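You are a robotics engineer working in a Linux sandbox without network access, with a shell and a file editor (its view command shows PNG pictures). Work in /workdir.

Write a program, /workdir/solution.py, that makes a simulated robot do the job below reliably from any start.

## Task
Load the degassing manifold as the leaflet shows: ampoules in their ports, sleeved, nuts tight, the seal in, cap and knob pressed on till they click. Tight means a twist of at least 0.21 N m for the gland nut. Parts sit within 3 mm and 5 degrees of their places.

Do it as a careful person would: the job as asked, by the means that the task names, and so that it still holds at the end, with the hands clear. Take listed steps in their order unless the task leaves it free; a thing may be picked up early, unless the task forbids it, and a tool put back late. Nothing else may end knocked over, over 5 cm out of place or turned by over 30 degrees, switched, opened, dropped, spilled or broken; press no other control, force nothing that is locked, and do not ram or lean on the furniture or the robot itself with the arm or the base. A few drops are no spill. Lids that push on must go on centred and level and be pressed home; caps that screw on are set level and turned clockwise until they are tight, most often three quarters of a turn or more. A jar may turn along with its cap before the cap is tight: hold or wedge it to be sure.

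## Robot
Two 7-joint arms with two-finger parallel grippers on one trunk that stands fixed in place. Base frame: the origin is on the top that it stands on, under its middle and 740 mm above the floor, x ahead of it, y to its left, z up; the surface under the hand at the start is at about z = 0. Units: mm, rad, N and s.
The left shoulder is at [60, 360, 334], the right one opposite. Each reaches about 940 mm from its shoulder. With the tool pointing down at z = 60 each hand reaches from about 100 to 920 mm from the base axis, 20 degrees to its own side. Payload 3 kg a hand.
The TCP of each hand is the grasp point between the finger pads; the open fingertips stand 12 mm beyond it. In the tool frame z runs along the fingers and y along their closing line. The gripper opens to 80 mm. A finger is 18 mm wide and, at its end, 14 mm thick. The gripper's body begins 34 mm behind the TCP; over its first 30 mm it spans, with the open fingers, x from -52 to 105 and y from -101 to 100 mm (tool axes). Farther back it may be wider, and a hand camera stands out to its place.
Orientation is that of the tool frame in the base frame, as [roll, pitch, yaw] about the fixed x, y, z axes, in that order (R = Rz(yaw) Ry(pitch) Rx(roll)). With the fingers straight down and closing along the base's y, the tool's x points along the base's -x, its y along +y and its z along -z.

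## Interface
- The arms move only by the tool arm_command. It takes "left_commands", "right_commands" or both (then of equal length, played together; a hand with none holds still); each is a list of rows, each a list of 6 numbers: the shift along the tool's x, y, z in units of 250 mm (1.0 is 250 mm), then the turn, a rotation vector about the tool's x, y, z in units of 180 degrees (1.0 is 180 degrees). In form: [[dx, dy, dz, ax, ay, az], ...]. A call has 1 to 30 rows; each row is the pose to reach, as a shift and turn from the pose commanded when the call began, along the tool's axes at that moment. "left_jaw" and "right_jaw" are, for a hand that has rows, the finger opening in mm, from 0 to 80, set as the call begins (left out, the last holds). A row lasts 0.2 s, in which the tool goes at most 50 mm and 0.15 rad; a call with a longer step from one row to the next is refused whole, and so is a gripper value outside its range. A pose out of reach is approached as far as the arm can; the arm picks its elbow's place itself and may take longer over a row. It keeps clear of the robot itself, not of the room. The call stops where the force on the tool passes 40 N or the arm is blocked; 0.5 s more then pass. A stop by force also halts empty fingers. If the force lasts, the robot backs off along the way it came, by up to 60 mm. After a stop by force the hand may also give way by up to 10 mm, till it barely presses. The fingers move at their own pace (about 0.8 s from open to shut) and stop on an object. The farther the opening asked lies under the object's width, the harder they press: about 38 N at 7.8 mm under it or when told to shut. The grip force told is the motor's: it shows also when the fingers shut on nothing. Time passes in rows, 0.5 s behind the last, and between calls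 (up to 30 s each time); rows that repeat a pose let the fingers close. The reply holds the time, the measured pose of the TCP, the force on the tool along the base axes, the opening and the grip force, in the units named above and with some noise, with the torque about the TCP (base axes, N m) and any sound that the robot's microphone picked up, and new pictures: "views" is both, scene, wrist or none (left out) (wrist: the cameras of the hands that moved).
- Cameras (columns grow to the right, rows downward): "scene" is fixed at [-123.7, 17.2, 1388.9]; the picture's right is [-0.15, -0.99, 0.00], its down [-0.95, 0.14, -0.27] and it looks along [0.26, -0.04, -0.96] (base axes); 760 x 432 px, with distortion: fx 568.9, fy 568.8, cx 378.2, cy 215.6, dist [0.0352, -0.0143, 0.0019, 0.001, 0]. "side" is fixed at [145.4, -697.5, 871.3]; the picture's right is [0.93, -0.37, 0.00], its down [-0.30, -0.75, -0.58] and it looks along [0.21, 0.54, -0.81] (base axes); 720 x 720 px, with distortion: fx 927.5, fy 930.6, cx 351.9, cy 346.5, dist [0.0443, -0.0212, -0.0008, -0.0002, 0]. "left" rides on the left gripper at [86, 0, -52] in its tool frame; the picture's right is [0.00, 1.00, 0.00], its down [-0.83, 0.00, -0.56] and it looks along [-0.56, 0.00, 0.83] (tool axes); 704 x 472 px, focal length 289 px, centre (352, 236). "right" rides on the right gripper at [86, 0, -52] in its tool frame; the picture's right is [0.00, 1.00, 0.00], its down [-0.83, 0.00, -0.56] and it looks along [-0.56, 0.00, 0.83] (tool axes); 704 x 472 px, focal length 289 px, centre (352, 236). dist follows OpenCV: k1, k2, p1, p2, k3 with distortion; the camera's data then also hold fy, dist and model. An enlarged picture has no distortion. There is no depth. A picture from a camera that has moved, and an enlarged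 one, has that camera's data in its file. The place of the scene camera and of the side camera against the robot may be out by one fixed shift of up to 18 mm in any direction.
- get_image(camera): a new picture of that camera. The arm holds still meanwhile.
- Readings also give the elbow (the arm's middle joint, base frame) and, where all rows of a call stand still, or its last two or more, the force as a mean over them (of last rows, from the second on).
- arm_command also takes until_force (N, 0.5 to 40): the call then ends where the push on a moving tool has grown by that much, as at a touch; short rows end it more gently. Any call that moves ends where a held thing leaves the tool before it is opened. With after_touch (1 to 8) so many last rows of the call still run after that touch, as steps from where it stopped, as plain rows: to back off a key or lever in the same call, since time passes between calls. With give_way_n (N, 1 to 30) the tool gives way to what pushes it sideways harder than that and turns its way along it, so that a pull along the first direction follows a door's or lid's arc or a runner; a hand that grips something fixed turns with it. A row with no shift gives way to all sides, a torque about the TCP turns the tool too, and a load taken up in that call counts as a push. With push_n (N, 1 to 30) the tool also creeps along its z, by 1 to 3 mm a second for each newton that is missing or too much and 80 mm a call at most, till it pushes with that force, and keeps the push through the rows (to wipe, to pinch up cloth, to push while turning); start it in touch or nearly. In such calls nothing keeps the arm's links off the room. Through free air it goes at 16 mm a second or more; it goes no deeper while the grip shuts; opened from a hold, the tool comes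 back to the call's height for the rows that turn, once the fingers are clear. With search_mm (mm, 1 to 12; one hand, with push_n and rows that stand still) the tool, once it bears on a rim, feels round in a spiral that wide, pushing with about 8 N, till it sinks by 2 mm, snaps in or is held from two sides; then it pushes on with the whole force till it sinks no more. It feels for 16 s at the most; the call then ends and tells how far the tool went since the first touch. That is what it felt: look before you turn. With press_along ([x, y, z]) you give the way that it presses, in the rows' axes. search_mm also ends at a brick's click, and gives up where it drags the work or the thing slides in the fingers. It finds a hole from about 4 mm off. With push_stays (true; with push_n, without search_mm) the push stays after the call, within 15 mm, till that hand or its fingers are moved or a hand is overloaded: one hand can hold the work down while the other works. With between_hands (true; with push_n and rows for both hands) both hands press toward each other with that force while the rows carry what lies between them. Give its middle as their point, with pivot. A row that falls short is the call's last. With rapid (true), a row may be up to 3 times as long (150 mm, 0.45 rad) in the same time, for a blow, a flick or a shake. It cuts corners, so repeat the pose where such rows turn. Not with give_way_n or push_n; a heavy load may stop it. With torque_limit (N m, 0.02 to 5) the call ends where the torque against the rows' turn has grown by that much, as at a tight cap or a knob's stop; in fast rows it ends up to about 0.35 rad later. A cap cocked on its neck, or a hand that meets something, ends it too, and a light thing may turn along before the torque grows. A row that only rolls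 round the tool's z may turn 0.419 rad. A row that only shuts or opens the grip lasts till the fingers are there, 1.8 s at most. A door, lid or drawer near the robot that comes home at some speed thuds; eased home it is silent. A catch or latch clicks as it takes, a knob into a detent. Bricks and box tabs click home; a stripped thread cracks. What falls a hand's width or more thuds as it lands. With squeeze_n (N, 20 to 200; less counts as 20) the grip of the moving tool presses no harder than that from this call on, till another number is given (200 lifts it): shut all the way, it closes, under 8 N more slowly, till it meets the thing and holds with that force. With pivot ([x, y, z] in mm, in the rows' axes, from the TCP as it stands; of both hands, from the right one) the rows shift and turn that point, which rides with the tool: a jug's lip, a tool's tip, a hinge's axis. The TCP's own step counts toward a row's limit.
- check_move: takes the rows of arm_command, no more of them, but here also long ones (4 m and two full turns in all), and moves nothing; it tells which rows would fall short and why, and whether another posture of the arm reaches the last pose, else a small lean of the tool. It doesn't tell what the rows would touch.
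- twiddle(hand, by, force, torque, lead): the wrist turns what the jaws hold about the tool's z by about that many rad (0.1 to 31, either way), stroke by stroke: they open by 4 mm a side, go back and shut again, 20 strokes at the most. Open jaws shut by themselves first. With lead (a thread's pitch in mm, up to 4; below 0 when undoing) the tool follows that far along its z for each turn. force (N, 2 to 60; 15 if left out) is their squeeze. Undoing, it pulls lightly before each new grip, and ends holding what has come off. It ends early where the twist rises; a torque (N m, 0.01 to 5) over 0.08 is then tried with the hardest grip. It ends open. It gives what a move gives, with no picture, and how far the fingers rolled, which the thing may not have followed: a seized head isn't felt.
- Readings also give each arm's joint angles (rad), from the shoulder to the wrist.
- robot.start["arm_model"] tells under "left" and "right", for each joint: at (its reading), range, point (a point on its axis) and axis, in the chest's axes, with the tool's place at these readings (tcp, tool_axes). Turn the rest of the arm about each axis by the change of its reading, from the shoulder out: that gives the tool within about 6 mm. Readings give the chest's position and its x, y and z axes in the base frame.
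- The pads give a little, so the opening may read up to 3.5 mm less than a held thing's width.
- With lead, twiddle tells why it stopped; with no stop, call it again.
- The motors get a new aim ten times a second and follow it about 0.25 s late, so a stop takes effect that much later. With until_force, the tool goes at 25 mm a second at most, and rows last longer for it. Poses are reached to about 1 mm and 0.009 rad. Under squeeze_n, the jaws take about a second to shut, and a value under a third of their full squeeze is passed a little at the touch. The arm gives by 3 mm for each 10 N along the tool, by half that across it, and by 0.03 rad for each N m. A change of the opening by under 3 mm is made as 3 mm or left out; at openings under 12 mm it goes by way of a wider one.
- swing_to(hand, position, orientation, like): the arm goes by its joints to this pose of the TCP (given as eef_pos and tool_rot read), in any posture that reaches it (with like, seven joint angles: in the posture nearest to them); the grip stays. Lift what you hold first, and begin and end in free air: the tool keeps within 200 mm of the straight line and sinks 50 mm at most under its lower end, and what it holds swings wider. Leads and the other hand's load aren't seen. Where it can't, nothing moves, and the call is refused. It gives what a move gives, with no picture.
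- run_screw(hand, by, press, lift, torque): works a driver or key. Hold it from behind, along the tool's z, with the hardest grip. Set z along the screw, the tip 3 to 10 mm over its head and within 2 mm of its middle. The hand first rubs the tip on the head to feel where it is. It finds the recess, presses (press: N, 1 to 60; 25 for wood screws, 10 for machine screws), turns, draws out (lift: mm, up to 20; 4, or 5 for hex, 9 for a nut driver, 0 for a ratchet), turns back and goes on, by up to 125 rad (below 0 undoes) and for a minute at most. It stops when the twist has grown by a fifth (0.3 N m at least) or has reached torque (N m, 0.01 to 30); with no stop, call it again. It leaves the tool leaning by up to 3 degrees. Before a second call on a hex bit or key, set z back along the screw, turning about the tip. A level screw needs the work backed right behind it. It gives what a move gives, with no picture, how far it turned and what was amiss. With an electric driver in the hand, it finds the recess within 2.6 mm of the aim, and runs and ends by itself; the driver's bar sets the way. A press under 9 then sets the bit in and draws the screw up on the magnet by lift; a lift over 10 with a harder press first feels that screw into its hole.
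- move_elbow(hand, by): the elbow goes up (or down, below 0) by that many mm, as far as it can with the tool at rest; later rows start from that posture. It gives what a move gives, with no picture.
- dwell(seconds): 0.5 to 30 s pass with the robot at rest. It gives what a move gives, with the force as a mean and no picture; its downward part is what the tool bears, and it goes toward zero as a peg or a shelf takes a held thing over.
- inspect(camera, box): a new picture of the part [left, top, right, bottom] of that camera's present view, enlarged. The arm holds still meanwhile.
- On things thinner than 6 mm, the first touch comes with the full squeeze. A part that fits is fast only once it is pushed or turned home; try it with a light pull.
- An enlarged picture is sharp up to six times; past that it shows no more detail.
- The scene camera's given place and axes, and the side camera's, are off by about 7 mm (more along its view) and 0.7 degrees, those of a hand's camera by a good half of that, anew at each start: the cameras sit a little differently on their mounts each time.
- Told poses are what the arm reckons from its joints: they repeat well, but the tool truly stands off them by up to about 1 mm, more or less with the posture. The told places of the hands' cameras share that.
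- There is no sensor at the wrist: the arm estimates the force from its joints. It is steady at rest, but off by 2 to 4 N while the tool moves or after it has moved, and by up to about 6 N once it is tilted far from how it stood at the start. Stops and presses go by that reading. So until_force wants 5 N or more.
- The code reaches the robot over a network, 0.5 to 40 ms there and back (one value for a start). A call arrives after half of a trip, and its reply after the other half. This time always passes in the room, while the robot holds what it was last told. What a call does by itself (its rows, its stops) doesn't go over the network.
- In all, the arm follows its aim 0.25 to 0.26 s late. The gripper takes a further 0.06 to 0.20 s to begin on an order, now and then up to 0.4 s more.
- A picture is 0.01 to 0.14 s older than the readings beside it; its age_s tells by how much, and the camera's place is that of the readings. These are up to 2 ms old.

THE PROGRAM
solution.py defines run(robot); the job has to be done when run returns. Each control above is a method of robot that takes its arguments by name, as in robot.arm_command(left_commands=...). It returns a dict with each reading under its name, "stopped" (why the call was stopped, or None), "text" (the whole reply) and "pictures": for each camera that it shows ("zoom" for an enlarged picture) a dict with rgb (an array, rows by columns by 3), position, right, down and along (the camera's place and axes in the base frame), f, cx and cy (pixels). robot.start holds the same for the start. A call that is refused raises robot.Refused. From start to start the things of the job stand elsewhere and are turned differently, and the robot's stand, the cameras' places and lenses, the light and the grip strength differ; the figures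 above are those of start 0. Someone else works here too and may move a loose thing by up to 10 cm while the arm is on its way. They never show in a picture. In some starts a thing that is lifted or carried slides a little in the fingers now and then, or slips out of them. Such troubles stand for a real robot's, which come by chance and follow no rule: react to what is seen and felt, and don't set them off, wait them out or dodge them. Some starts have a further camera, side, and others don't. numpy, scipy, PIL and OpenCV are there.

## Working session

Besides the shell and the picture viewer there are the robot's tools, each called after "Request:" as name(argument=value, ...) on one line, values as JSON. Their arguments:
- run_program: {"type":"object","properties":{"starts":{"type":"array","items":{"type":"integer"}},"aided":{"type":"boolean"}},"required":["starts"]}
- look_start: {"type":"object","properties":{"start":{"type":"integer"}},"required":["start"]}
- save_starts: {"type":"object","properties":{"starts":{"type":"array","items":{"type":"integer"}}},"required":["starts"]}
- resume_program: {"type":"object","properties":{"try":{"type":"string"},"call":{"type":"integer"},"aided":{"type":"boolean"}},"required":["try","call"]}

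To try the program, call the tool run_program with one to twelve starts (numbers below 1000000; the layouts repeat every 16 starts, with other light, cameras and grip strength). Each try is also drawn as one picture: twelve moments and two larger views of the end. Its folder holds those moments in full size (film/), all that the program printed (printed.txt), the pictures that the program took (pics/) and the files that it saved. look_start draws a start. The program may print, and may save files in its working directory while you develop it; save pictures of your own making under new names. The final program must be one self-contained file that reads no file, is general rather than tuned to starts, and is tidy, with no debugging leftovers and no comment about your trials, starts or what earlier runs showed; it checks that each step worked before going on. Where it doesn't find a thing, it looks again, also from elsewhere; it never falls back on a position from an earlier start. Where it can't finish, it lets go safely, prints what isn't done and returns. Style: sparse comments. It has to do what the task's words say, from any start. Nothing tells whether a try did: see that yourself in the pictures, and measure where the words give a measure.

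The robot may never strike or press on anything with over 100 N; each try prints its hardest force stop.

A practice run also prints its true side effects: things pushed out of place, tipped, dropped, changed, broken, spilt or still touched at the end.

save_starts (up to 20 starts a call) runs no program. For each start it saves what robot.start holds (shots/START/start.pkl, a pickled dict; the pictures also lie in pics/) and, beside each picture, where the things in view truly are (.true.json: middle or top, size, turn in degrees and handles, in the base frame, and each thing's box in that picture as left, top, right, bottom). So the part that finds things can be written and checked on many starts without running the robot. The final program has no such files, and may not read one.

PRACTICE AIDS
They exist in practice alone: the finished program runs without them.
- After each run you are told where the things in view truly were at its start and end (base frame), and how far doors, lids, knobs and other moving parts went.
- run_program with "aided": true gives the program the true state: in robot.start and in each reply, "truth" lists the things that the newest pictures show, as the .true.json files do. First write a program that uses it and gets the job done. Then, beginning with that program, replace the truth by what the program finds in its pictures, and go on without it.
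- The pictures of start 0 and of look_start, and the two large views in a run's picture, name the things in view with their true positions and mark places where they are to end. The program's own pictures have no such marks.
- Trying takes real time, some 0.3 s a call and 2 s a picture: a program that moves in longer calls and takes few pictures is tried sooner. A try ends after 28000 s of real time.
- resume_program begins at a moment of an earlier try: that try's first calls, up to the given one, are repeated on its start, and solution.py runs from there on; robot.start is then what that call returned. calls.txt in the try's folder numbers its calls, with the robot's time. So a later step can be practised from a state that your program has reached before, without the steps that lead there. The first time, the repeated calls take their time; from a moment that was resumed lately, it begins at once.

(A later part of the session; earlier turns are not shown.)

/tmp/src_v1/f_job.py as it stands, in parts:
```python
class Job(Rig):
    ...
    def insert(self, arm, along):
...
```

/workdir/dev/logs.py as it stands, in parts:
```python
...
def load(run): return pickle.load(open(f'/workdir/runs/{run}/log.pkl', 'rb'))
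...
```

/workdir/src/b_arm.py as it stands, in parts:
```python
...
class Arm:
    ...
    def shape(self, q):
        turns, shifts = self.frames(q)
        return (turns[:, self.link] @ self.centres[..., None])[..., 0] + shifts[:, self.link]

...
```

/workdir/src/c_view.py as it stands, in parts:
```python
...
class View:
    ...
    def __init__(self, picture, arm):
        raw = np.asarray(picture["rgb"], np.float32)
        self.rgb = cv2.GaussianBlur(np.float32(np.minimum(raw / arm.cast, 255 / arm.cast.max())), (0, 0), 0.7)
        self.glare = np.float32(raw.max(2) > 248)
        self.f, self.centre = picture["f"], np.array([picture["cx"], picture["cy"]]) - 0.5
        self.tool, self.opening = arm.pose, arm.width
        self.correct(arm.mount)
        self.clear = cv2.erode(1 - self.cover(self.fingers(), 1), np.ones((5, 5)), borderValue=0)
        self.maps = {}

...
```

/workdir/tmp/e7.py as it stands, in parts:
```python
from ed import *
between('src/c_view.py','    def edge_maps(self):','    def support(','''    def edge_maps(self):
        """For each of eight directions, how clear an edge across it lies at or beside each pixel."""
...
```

```bash
cd /workdir; cat dev/aided.py dev/mock.py dev/logs.py dev/build.sh tmp/ed.py; cat tmp/v10.py
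```

```text
import pickle, time, traceback
OUT = open('out.txt', 'w'); LOG = []
np.set_printoptions(precision=2, suppress=True, linewidth=200)
NAMES = {'ampoule': 'ampoule', 'seal sleeve': 'sleeve', 'gland nut': 'nut', 'port seal': 'seal', 'port cap': 'cap', 'vent knob': 'knob'}
def kind_of(t): return next((v for k, v in NAMES.items() if t['name'].endswith(k)), None)
def things(r):
    t = r.get('truth') or []
    return t['things'] if isinstance(t, dict) else t
class Spy:
    def __init__(s, robot): s.r = robot; s.start = robot.start; s.Refused = robot.Refused; s.n = 0; s.t = 0; s.last = None
    def __getattr__(s, name):
        def f(**k):
            s.n += 1
            try: r = getattr(s.r, name)(**k)
            except s.Refused as e:
                print(s.n, 'REFUSED', name, {a: np.round(b, 2) for a, b in k.items() if a in ('position', 'like')}, e, file=OUT, flush=True); raise
            s.t = r.get('time', s.t); s.last = r
            extra = [l for l in r['text'].split('\n') if l and not l.startswith(('left_', 'right_', 'left joints', 'right joints', 'chest', 'time'))]
            extra = [l[:60] for l in extra if 'by as much as was asked' not in l and 'by the amount asked' not in l]
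            if name not in ('get_image', 'inspect') and extra: print(s.n, s.t, name, extra, file=OUT, flush=True)
            return r
        return f
class Dev(Job):
    def note(s, *a): print(s.robot.n, s.robot.t, *a, file=OUT, flush=True)
    def look(s, arm, points=None):
        v = super().look(arm, points); v.truth = things(s.robot.last); v.arm = arm
        import sys
        pic = list(s.robot.last['pictures'].values())[0]
        LOG.append(dict(n=s.robot.n, by=sys._getframe(1).f_code.co_name, pic=pic, side=arm.side, pose=arm.pose, q=arm.q, width=arm.width, truth=v.truth,
                        held=arm.held and (arm.held.kind, arm.held.colour, arm.held_foot.copy(), arm.held_axes.copy()), step=getattr(s, 'step', None), manifold=s.bench.manifold))
        return v
    def load(s, *a):
        s.step = a; s.note('== load', *a, 'cpu', round(time.process_time(), 1)); super().load(*a)
    def swing(s, arm, q):
        ok = super().swing(arm, q); s.note('  swing', ok, arm.side, np.round(arm.aim[0]), q, 'off', abs(q - arm.q).max().round(2)); return ok
    def find_fixtures(s, views):
        T = [t for v in views for t in v.truth] + things(s.robot.start)
        A = {t['name']: t['centre'] for t in T if 'ampoule' in t['name']}; A = np.array(list(A.values())); assert len(A) == 4
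        b = s.bench; b.rack = np.r_[A.mean(0)[:2], 0]; b.manifold = b.rack - [120, 0, 0]
        L = next(t for t in T if 'leaflet' in t['name']); yaw = np.radians(L['yaw'] + 90)
        b.leaflet = np.r_[placed([-96, 0, 0], [*L['centre'][:2], yaw])[:2], yaw]
    def fit_mount(s, arm, views): pass
    def find_parts(s, view):
        for t in view.truth:
            k = kind_of(t)
            if not k or t['foot_top_z'][0] > 5: continue
            p = Part(k, np.r_[t['centre'][:2], 0.0], t['name'].split()[0] if k == 'ampoule' else None)
            if t['tilt'] > 10: s.note('TIPPED', t); continue
            if all(np.linalg.norm(p.foot - o.foot) > 8 for o in s.bench.loose): s.bench.loose.append(p)
    def locate(s, view, part):
        c = [np.r_[t['centre'][:2], 0.0] for t in view.truth if kind_of(t) == part.kind and np.linalg.norm(t['centre'][:2] - part.foot[:2]) < 15]
        if c: part.foot = c[0]
        else:
            s.note('MOVED', part); s.bench.loose.remove(part); s.find_parts(view)
            s.slide(view.arm, view.arm.aim[0] + 50 * UP, rest=1); s.find_parts(s.look(view.arm))
    def sight(s, view, arm, along):
        c = [t for t in view.truth if kind_of(t) == arm.held.kind and np.linalg.norm(t['centre'] - arm.pose[0]) < 35]
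        if c:
            t = c[0]; foot = (np.array(t['centre']) - KINDS[arm.held.kind].height / 2 * UP - arm.pose[0]) @ arm.pose[1]
            s.note('in hand', foot, 'change', foot - arm.held_foot, 'tilt', t['tilt'], 'w', arm.width)
            if np.linalg.norm(foot - arm.held_foot) > 1.5: arm.held_foot = foot
        else: s.note('no truth in hand')
        return s.bench.place(along)
    def verify(s, view, part):
        s.note('verify', [(t['name'], t['centre'], t['tilt'], t['foot_top_z']) for t in view.truth if kind_of(t) == part.kind and np.linalg.norm(t['centre'][:2] - part.foot[:2]) < 25])
def run(robot):
    job = Dev(Spy(robot))
    try: job.do(); job.note('DONE')
    except Exception as e:
        job.note('FAILED', traceback.format_exc()); print('FAILED', repr(e))
    pickle.dump(LOG, open('log.pkl', 'wb'))
import sys,os,pickle,copy,time,numpy as np,runpy
sys.path.insert(0,'/workdir/tmp'); from truth import truth
from scipy.spatial.transform import Rotation as Rot
os.makedirs('/tmp/mock',exist_ok=True)
class Refused(Exception): pass
class Mock:
    Refused=Refused
    def __init__(s,n,G):
        s.G=G; s.start=pickle.load(open(f'/workdir/shots/{n}/start.pkl','rb')); s.T=copy.deepcopy(truth(n)); s.start['truth']=s.T
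        s.arms={h:G['Arm'](s.start,h) for h in('left','right')}; s.t=0; s.held={}; s.turn=0
    def reply(s,stopped=None,text=''):
        r=dict(stopped=stopped,text=text,time=round(s.t,1))
        for h,a in s.arms.items():
            r[h+'_eef_pos']=a.pose[0].tolist(); r[h+'_tool_rot']=Rot.from_matrix(a.pose[1]).as_euler('xyz').tolist(); r[h+'_joint angles']=a.q.tolist()
            r[h+'_gripper_width']=a.width; r[h+'_ft_force']=[0,0,0]; r[h+'_moment']=[0,0,0]; r[h+'_finger_force']=0
            if h in s.held:
                t,off=s.held[h]; c=a.pose[0]+a.pose[1]@off; t['centre']=c.tolist(); t['foot_top_z']=[c[2]-t['size'][2]/2,c[2]+t['size'][2]/2]
        return r
    def swing_to(s,hand,position,orientation,like):
        a=s.arms[hand]; s.t+=1+1.3*abs(a.q-like).max(); a.q=np.array(like); a.pose=np.array(position),Rot.from_euler('xyz',orientation).as_matrix(); return s.reply()
    def arm_command(s,**k):
        h='left' if 'left_commands' in k else 'right'; a=s.arms[h]; rows=np.array(k[h+'_commands']); assert len(rows)<=30
        d=np.diff(np.vstack([np.zeros(6),rows]),axis=0); assert np.linalg.norm(d[:,:3],axis=1).max()*250<=50.01,'step'
        assert np.linalg.norm(d[:,3:],axis=1).max()*np.pi<=(0.419 if not abs(d[:,:5]).any() else 0.15),'turn'
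        if h+'_jaw' in k:
            old=a.width; a.width=k[h+'_jaw']
            if h in s.held:
                t=s.held.pop(h)[0]
                if t['foot_top_z'][0]<5: t['centre'][2]=t['size'][2]/2; t['foot_top_z']=[0,t['size'][2]]
            if a.width==0:
                for t in s.T:
                    if t['size'][0]<40 and (abs((np.array(t['centre'])-a.pose[0])@np.c_[np.cross(a.pose[1][:,1],[0,0,1]),a.pose[1][:,1]])<[9,old/2]).all() and abs(t['centre'][2]-a.pose[0][2])<19 and (h not in s.held or t['size'][0]>a.width):
                        s.held[h]=t,(np.array(t['centre'])-a.pose[0])@a.pose[1]*[1,0,1]; a.width=t['size'][0]
        p,R=a.pose; s.t+=0.5+0.2*len(rows)
        for r in rows:
            pose=p+R@r[:3]*250,R@Rot.from_rotvec(r[3:]*np.pi).as_matrix()
            q,ok=a.solve(pose[0][None],pose[1][None],a.q[None],8)
            if not ok[0] or a.freedom(q[0])<0: return s.reply(None,'out of reach')
            if a.width==80 and pose[0][2]<40 and abs(pose[0][2]-a.pose[0][2])<.1:
                for t in s.T:
                    if t['size'][0]<40 and np.linalg.norm(np.array(t['centre'][:2])-a.pose[0][:2])<32: t['centre']=(t['centre']+pose[0]-a.pose[0]).tolist()
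            a.q=q[0]; a.pose=pose
        if 'torque_limit' in k: return s.reply('torque')
        return s.reply()
    def get_image(s,camera): return dict(pictures={camera:dict(s.start['pictures'][camera],rgb=np.zeros((2,2,3)))},truth=copy.deepcopy(s.T),text='',stopped=None)
    def inspect(s,camera,box): r=s.get_image(camera); r['pictures']={'zoom':r['pictures'][camera]}; return r
for n in map(int,sys.argv[1:]):
    os.makedirs(f'/tmp/mock/{n}',exist_ok=True); os.chdir(f'/tmp/mock/{n}')
    G=runpy.run_path('/workdir/solution.py'); m=Mock(n,G); t=time.time(); G['run'](m)
    o=open('out.txt').read(); print(n,'FAILED' not in o,'sim',round(m.t),'cpu',round(time.time()-t),'swings',o.count('swing'),'mishaps',o.count('MISHAP'),'strokes',o.count('stroke'),flush=True)
import pickle, numpy as np, cv2
def load(run): return pickle.load(open(f'/workdir/runs/{run}/log.pkl', 'rb'))
def mont(ims, out, cols, width=None):
    ims = [np.asarray(i).astype(np.uint8) for i in ims]
    ims = [np.dstack([i] * 3) if i.ndim == 2 else i for i in ims]
    if width: ims = [cv2.resize(i, (width, int(round(i.shape[0] * width / i.shape[1]))), interpolation=cv2.INTER_AREA if width < i.shape[1] else cv2.INTER_CUBIC) for i in ims]
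    h, w = max(i.shape[0] for i in ims), max(i.shape[1] for i in ims); rows = -(-len(ims) // cols)
    M = np.zeros((rows * (h + 2), cols * (w + 2), 3), np.uint8)
    for k, i in enumerate(ims): y, x = k // cols * (h + 2), k % cols * (w + 2); M[y:y + i.shape[0], x:x + i.shape[1]] = i
    cv2.imwrite(out, M[..., ::-1])
RUNS = [f'015_start{s}' for s in (0, 3, 8, 12)] + [f'019_start{s}' for s in (17, 18, 20, 21, 22, 23, 25, 26, 28, 29, 30, 31)]
import runpy, types, sys
sys.path.insert(0, '/workdir/tmp')
np.set_printoptions(precision=2, suppress=True, linewidth=200)
def code():
    import glob
    G = {}; exec(compile(''.join(open(f).read() for f in sorted(glob.glob('/workdir/src/[a-z]_*.py'))), 'sol', 'exec'), G); return {k: v for k, v in G.items() if not k.startswith('__')}
MS = {0:(286,-50),1:(286,150),2:(236,150),3:(336,0),4:(336,0),8:(336,0),11:(336,0),13:(336,0),5:(336,150),6:(336,-100),7:(336,-200),14:(336,-200),9:(286,250),10:(236,200),12:(336,200),15:(336,100)}
def true_m(run): return np.r_[MS[int(run.split('start')[1]) % 16], 0.0]
def fake(e, cast, mount=None): return types.SimpleNamespace(pose=e['pose'], width=e['width'], cast=cast, mount=np.zeros(6) if mount is None else mount, side=e['side'])
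def draw(view, pts, scale=2, im=None, col=(0, 255, 0)):
    if im is None: im = cv2.resize(np.clip(view.rgb, 0, 255).astype(np.uint8), None, fx=scale, fy=scale, interpolation=cv2.INTER_CUBIC)
    for p in (view.project(pts[:, :3]) + 0.5) * scale - 0.5:
        if abs(p).max() < 1e4: cv2.circle(im, tuple(np.int32(np.round(p * 8))), 6, col, -1, cv2.LINE_AA, 3)
    return im
NAMES = {'ampoule': 'ampoule', 'seal sleeve': 'sleeve', 'gland nut': 'nut', 'port seal': 'seal', 'port cap': 'cap', 'vent knob': 'knob'}
def kind_of(t): return next((v for k, v in NAMES.items() if t['name'].endswith(k)), None)
def fitted(L, i, G):
    """Parts on the manifold at log entry i, from the steps done."""
    steps = list(dict.fromkeys(e['step'] for e in L[:i + 1] if e['step']))[:-1]; M = L[i]['manifold']
    return [G['Part'](k, c or G['KINDS'][k].colour, G['placed']([0, a, 46.5 if k == 'nut' else G['KINDS'][k].seat], M), G['UP']) for k, a, c in steps]
#!/bin/bash
cd /workdir; cat src/[a-z]_*.py > solution.py; [ -n "$1" ] && cat dev/$1.py >> solution.py; python3 -m py_compile solution.py; wc -l solution.py
def sub(path, a, b):
    path='/workdir/'+path; s=open(path).read(); assert s.count(a)==1,(path,a,s.count(a)); open(path,'w').write(s.replace(a,b))
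def between(path, a, b, new):
    path='/workdir/'+path; s=open(path).read(); assert s.count(a)==1,(path,a,s.count(a)); i=s.index(a); j=s.index(b,i+1) if b else len(s); open(path,'w').write(s[:i]+new+s[j:])
import sys; sys.path.insert(0,'/workdir/dev'); from logs import *; G=code(); globals().update(G)
import time
F=pickle.load(open('/tmp/fix.pkl','rb')); ims=[]; POS=[]; 
def trunk(): return [grid([-100,68],[y-98,y+98],[0,30]) for y in (-360,360)]+[np.vstack([ring(r,z,y,12)+[x,0,0] for z in (0,330)]) for x,y,r in ((60,360,70),(60,-360,70),(0,0,45))]
thorough=len(sys.argv)>1 and sys.argv[1]=='t'
for r in RUNS[int(sys.argv[2])::2] if len(sys.argv)>2 else RUNS:
    L=load(r); cast,mount,M,rack,leaf=F[r]; t0=time.time(); n=0; miss=[]; false=[]
    for i,e in enumerate(L):
        if i<2 or e['by'] not in ('survey','approach','recover'): continue
        if thorough and not(e['by']=='recover' or i%7==0): continue
        b=Bench(); b.manifold,b.rack,b.leaflet=M,rack,leaf; b.scores=[]; n+=1; b.fitted=fitted(L,i,G)
        v=View(e['pic'],fake(e,cast[e['side']],mount[e['side']]))
        b.find_parts(v,trunk(),thorough)
        T=[t for ee in L[max(0,i-3):i+4] for t in ee['truth'] if kind_of(t)]
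        for p,s in b.scores:
            d=min([np.linalg.norm(t['centre']-p.middle)+99*(abs(np.cos(np.radians(t['tilt']))-p.axis[2])>0.5) for t in T if kind_of(t)==p.kind and (p.kind!='ampoule' or p.colour in t['name'])]+[99])
            if d<8: POS.append((p.kind,s,d))
            else:
                false.append(f'{i}:{p.kind}{round(p.axis[2])}@{p.middle[0]:.0f},{p.middle[1]:.0f}={s:.2f}')
                h=int(35*v.scale(p.middle)); ims.append(cv2.getRectSubPix(draw(v,p.outline(v.position)[0],2),(4*h,4*h),tuple(map(float,2*v.project(p.middle)))))
        for t in e['truth']:
            k=kind_of(t)
            if not k or t['foot_top_z'][0]>3 or (t['tilt']==90 and not thorough): continue
            p=Part(k,None,np.r_[t['centre'][:2],0],UP)
            if v.shows_well(p.hull()).all() and not any(np.linalg.norm(q.middle-t['centre'])<8 for q in b.loose):
                miss.append(f'{i}:{k}'); h=int(35*v.scale(p.middle)); ims.append(cv2.getRectSubPix(np.uint8(v.rgb),(2*h,2*h),tuple(map(float,v.project(p.middle)))))
    print(r,'t',round((time.time()-t0)/max(n,1),2),'MISS',*miss,'FALSE',*false,flush=True)
for k in KINDS:
    a=np.array([x[1:] for x in POS if x[0]==k]); print(k,len(a),np.percentile(a[:,0],[0,2,50]),np.percentile(a[:,1],[50,95,100]))
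if ims: mont(ims[:60],f'/workdir/tmp/a{sys.argv[2]}.png',10,150)
```

```bash
cd /workdir; python3 - <<'E'
import sys; sys.path.insert(0,'tmp'); from ed import *
sub('src/c_view.py','raw.max(2) > 248','raw.min(2) > 222')
E
(python3 tmp/v10.py n 0 > /tmp/o0.txt 2>&1 &) ; python3 tmp/v10.py n 1 > /tmp/o1.txt 2>&1; sleep 5; cat /tmp/o0.txt /tmp/o1.txt
```

```text
015_start0 t 0.47 MISS FALSE
015_start8 t 0.43 MISS FALSE
019_start17 t 0.45 MISS FALSE
019_start20 t 0.44 MISS FALSE
019_start22 t 0.58 MISS 16:nut FALSE
019_start25 t 0.59 MISS FALSE
019_start28 t 0.54 MISS FALSE
015_start3 t 0.47 MISS FALSE
015_start12 t 0.5 MISS FALSE
019_start18 t 0.46 MISS FALSE
019_start21 t 0.52 MISS FALSE 5:ampoule1@450,87=0.46 46:nut1@341,-87=1.08 50:nut1@341,-87=0.59 51:nut1@340,-88=0.62 52:nut1@341,-87=0.75 53:nut1@342,-83=0.78 54:nut1@342,-87=0.85
019_start23 t 0.54 MISS FALSE
019_start26 t 0.44 MISS FALSE
019_start29 t 0.45 MISS FALSE
019_start31 t 0.5 MISS FALSE
ampoule 172 [0.52 0.7  0.88] [0.92 2.23 3.08]
sleeve 139 [0.56 0.62 1.02] [0.88 2.57 3.22]
nut 109 [0.63 0.78 1.24] [1.07 2.15 3.77]
seal 47 [0.66 0.93 1.22] [0.83 2.13 2.81]
cap 40 [0.53 0.53 0.93] [0.91 2.29 3.2 ]
knob 47 [0.5  0.54 0.91] [1.03 2.71 3.57]
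```

```bash
cd /workdir; cp tmp/a1.png tmp/a1n.png; cp tmp/a0.png tmp/a0n.png; (python3 tmp/v10.py t 0 > /tmp/o0.txt 2>&1 &) ; python3 tmp/v10.py t 1 > /tmp/o1.txt 2>&1; sleep 15; cat /tmp/o0.txt /tmp/o1.txt
```

```text
015_start0 t 13.74 MISS FALSE 21:cap0@324,-198=0.61
015_start8 t 9.08 MISS FALSE
019_start17 t 3.48 MISS FALSE
019_start20 t 9.98 MISS 52:cap FALSE 21:nut0@422,-268=0.56 21:sleeve0@307,-198=0.69 52:cap0@159,83=0.70 55:knob0@207,-101=0.90 55:cap1@370,-170=0.54 56:cap1@370,-172=0.53 57:cap-1@151,84=0.99 57:cap1@370,-173=0.48
019_start22 t 14.29 MISS FALSE 33:cap0@299,54=0.57 34:cap0@307,28=0.52 35:cap0@309,25=0.60 36:cap1@369,76=0.48 37:cap1@372,77=0.57 38:cap0@304,-67=0.58 38:cap1@370,76=0.49
019_start25 t 3.27 MISS FALSE
019_start28 t 15.44 MISS FALSE
019_start30 t 8.86 MISS FALSE 53:cap0@303,-369=0.50 54:cap1@303,-370=0.53 54:sleeve1@359,-311=0.60 54:knob0@380,-529=0.51 55:cap0@295,-211=0.51 55:sleeve1@372,-236=0.50 55:knob0@380,-529=0.53 56:cap0@294,-186=0.54
ampoule 10 [0.6  0.65 0.92] [0.78 1.26 1.36]
sleeve 20 [0.55 0.6  1.05] [1.27 1.85 1.92]
nut 33 [0.83 0.88 1.16] [1.1  1.57 1.73]
seal 16 [0.95 0.97 1.17] [1.07 1.7  1.82]
cap 5 [0.87 0.87 0.92] [0.92 1.34 1.44]
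knob 7 [0.57 0.61 0.93] [1.32 1.85 1.97]
015_start3 t 13.03 MISS FALSE
015_start12 t 0.0 MISS FALSE
019_start18 t 12.51 MISS FALSE
019_start21 t 7.37 MISS FALSE 46:nut1@341,-87=1.08 46:cap0@375,86=0.76 50:cap0@376,115=0.65 51:cap0@376,87=0.69 52:cap0@377,149=0.63 53:cap0@306,211=0.54 54:cap0@377,-17=0.76 55:cap0@378,-19=0.85
019_start23 t 8.71 MISS FALSE 21:nut0@457,-355=0.87 21:nut0@462,-339=0.63 21:sleeve0@346,-397=0.58
019_start26 t 10.52 MISS FALSE 14:knob0@133,146=0.64 14:sleeve0@63,426=0.54 14:sleeve0@126,360=0.48 16:cap0@244,391=0.47 17:cap0@222,391=0.63 18:sleeve0@215,374=0.56 18:sleeve0@198,339=0.71 18:cap0@219,391=0.61 19:sleeve0@359,309=0.51 19:cap0@217,390=0.59 19:sleeve0@361,284=0.49 19:sleeve1@213,285=1.02 20:cap0@275,389=0.68 20:sleeve0@217,374=0.87 20:sleeve0@209,341=0.57 20:sleeve0@371,221=0.64 20:sleeve1@214,281=0.76 21:cap0@213,390=0.54 21:sleeve0@365,277=0.77 21:sleeve0@368,221=0.62 22:cap0@219,390=0.52 53:cap0@265,265=0.49 54:cap0@269,48=0.57 55:cap0@270,59=0.64
019_start29 t 10.5 MISS FALSE
019_start31 t 3.34 MISS FALSE 49:cap0@379,288=0.84
ampoule 32 [0.62 0.69 0.83] [0.79 1.48 1.77]
sleeve 22 [0.84 0.85 1.06] [1.01 1.99 2.21]
nut 13 [0.83 0.83 1.2 ] [1.13 1.82 1.83]
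seal 14 [0.98 0.99 1.22] [0.67 1.02 1.1 ]
cap 6 [0.53 0.57 0.94] [0.61 1.04 1.06]
knob 17 [0.7  0.71 0.9 ] [1.06 2.57 3.57]
```

View /workdir/tmp/a1n.png

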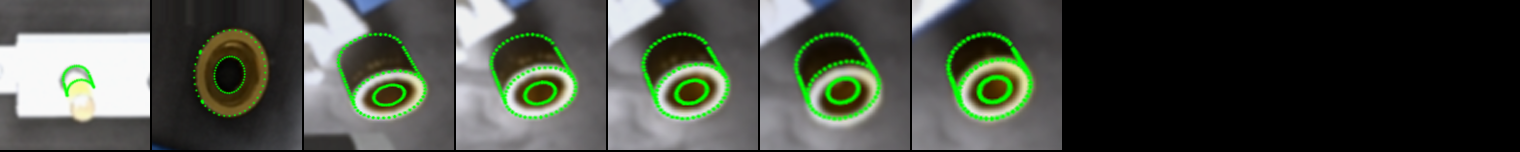

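```bash
cd /workdir; cat tmp/v4.py; cat tmp/v8.py; python3 - <<'E'
import sys; sys.path.insert(0,'/workdir/dev'); from logs import *
L=load('019_start17')
for i,e in enumerate(L[:30]): print(i,e['n'],e['by'],e['side'],e['step'],e['pose'][0],e['width'],e['held'] and e['held'][2],np.shape(e['pic']['rgb']),round(e['pic']['f']))
E
grep -h seated runs/019_start17/out.txt
```

```text
import sys; sys.path.insert(0,'/workdir/dev'); from logs import *; G=code(); globals().update(G)
cal=pickle.load(open('/tmp/cal.pkl','rb'))
R={}; ims=[]
for r in RUNS:
  L=load(r)
  for k in ('ampoule','sleeve','nut','seal','cap','knob'):
    for e in [e for e in L if e['step'] and e['step'][0]==k and e['held'] and e['by']=='insert']:
        cast,vals=cal[r,e['side']]; v=View(e['pic'],fake(e,cast,vals[:6]))
        tcp,axes=e['pose']
        T=[t for t in e['truth'] if t['name'].endswith(k) and np.linalg.norm(t['centre']-tcp)<45]
        if not T: continue
        foot=np.array(T[0]['centre'])-KINDS[k].height/2*UP
        p=Part(k,e['held'][1] or KINDS[k].colour,foot,UP)
        E=p.outline(v.position)[0]
        def model(v,x): return moved(E-np.r_[p.middle,0,0,0],spin(axes[:,1]*x[3]),p.middle+axes@x[:3])
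        x=np.zeros(4)
        x,share=fit_edges([v],model,x,x,np.array([2,2,2,0.01]),(2,1.5,1,0.7))
        f=(foot+axes@x[:3]-tcp)@axes
        R.setdefault(k,[]).append(np.r_[f-e['held'][2],x,share])
        if r==sys.argv[1] and len(ims)<=list(KINDS).index(k):
            c=p.middle; s=v.f/v.depth(c); h=int((34 if k=='ampoule' else 22)*s)*3
            ims.append(cv2.getRectSubPix(draw(v,model(v,x),3),(2*h,2*h),tuple(map(float,v.project(c)*3))))
for k in R: a=np.array(R[k]); print(k,len(a),np.median(a,0),'\n     ',1.5*np.median(abs(a-np.median(a,0)),0))
mont([255*(i/255.)**0.7 for i in ims],'/workdir/tmp/a.png',3,520)
import sys; sys.path.insert(0,'/workdir/dev'); from logs import *; G=code(); globals().update(G)
import time
OUT={}
for r in RUNS:
    L=load(r); M=true_m(r); t=time.time()
    cast={e['side']:colour_cast(e['pic']) for e in L[:2]}
    O=[View(e['pic'],fake(e,cast[e['side']])) for e in L[:2]]
    b=Bench(); assert b.find_fixtures(O); ms=[]; mount={}
    for side in ('right','left'):
        V=[View(e['pic'],fake(e,cast[side])) for e in L if e['side']==side and e['by']=='calibrate']
        mount[side]=b.fit_mount(V); ms.append(b.manifold)
    b.manifold=np.mean(ms,0)
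    for v,e in zip(O,L): v.correct(mount[e['side']])
    b.refine_fixtures(O)
    T=[t_ for e in L for t_ in e['truth'] if 'leaflet' in t_['name']]
    lt=b.leaflet
    if T: T=T[0]; yaw=np.radians(T['yaw']+90); lt=np.r_[placed([-96,0,0],[*T['centre'][:2],yaw])[:2],yaw]
    k=[1,1,1000]
    print(r,(ms[0]-M)*k,(ms[1]-M)*k,(b.rack-M-[120,0,0])*k,(b.leaflet-lt)*k,round(time.time()-t,1))
    OUT[r]=cast,mount,b.manifold,b.rack,b.leaflet
pickle.dump(OUT,open('/tmp/fix.pkl','wb'))
0 5 survey left None [329.6 200.4 420.3] 80.0 None (472, 704, 3) 289
1 9 survey right None [ 329.7 -200.2  419.5] 80.0 None (472, 704, 3) 289
2 13 calibrate right None [286.  209.7 149.8] 80.0 None (472, 704, 3) 289
3 15 calibrate right None [285.7 210.3 150.2] 80.0 None (472, 704, 3) 289
4 17 calibrate right None [285.8 209.9 149.9] 80.0 None (472, 704, 3) 289
5 20 survey right None [306.2 -19.9 339.9] 80.0 None (472, 704, 3) 484
6 21 survey right None [306.2 -19.9 339.9] 80.0 None (472, 704, 3) 564
7 26 calibrate left None [316.   90.3 150.2] 80.0 None (472, 704, 3) 289
8 28 calibrate left None [315.9  90.3 149.5] 80.0 None (472, 704, 3) 289
9 30 calibrate left None [315.5  90.  150. ] 80.0 None (472, 704, 3) 289
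10 33 survey left None [346.3 319.6 340.2] 80.0 None (472, 704, 3) 472
11 34 survey left None [346.3 319.6 340.2] 80.0 None (472, 704, 3) 550
12 38 approach left None [217.7 522.7  74.5] 52.0 None (472, 704, 3) 289
13 57 approach right None [100.8 159.   76.8] 46.0 None (472, 704, 3) 289
14 59 locate right None [100.6 158.6 126.9] 46.0 None (472, 704, 3) 289
15 63 approach right None [258.8 404.9  71.3] 36.1 None (472, 704, 3) 289
16 78 approach right None [ 31.8 208.9  71. ] 45.5 None (472, 704, 3) 289
17 93 approach right ('ampoule', 93, 'green') [405.8 129.3  99.6] 27.6 None (472, 704, 3) 289
18 101 insert right ('ampoule', 93, 'green') [286.5 242.9 125. ] 11.5 [ 0.33 -0.   45.  ] (472, 704, 3) 476
19 107 insert right ('ampoule', 93, 'green') [286.2 243.2 136.2] 22.5 None (472, 704, 3) 803
20 110 approach right ('ampoule', 31, 'red') [406.3 213.2 100.2] 28.5 None (472, 704, 3) 289
21 118 insert right ('ampoule', 31, 'red') [286.5 180.7 125.7] 11.5 [ 0.14 -0.   45.2 ] (472, 704, 3) 477
22 124 insert right ('ampoule', 31, 'red') [285.6 181.2 136.7] 22.5 None (472, 704, 3) 808
23 127 approach right ('ampoule', -31, 'yellow') [406.4  87.4  99.7] 28.5 None (472, 704, 3) 289
24 135 insert right ('ampoule', -31, 'yellow') [286.  118.6 125.2] 11.5 [ 0.16 -0.   45.4 ] (472, 704, 3) 479
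25 141 insert right ('ampoule', -31, 'yellow') [285.8 119.2 136.8] 22.5 None (472, 704, 3) 808
26 144 approach right ('ampoule', -93, 'blue') [406.3 170.9 100.1] 28.5 None (472, 704, 3) 289
27 152 insert right ('ampoule', -93, 'blue') [286.1  57.  125.4] 11.5 [ 0.1  0.  44.6] (472, 704, 3) 477
28 158 insert right ('ampoule', -93, 'blue') [286.5  57.6 136.8] 22.5 None (472, 704, 3) 808
29 162 approach right ('sleeve', 93, None) [ 520.  -220.2   71.2] 36.6 None (472, 704, 3) 289
103 147.2 seated ampoule 93 [ 0.4  0.7 38.1] [-0.3  1.7 -0.2] stopped in row 16  False
120 165.2 seated ampoule 31 [ 0.2  0.6 38.1] [-1.1 -1.1  0.5] stopped in row 16  False
137 183.4 seated ampoule -31 [ 0.1  0.4 37.9] [-0.8  0.1  0.1] stopped in row 16  False
154 202.7 seated ampoule -93 [ 0.2  0.3 38.3] [-0.1  1.2  0.6] stopped in row 16  False
174 225.7 seated sleeve 93 [ 0.3  0.4 53.6] [-1.8 -0.3  6.8] None False
194 247.4 seated sleeve 31 [-0.   0.6 54. ] [-2.5 -2.3  6.3] None False
212 271.7 seated sleeve -31 [ 0.3  0.  53.9] [-1.6 -1.2  0.6] stopped in row 8 ( False
231 296.2 seated sleeve -93 [ 0.3 -0.1 53.8] [ 0.4  0.3 -0.1] stopped in row 8 ( False
250 321.1 seated nut 93 [ 0.4 -0.2 51.7] [ 0.1 -0.1  0.5] stopped in row 8 ( False
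301 400.0 seated nut 31 [ 0.3 -0.3 51.9] [-1.8  1.5  0.4] stopped in row 7 ( False
351 475.5 seated nut -31 [-0.2 -0.1 51.8] [ 0.2 -0.3  0.4] stopped in row 7 ( False
395 543.9 seated nut -93 [-0.6  0.1 51.1] [-1.2 -0.8 -0.3] stopped in row 8 ( False
455 638.0 seated seal 155 [ 0.2  0.8 53.8] [-1.6 -0.2  7.4] None False
474 660.8 seated cap 155 [ 0.1 -0.4 49.2] [0.1 0.2 1.2] stopped in row 20  True
493 684.6 seated knob -155 [-0.5 -0.5 53.4] [-6.6  5.  18.9] None True
```

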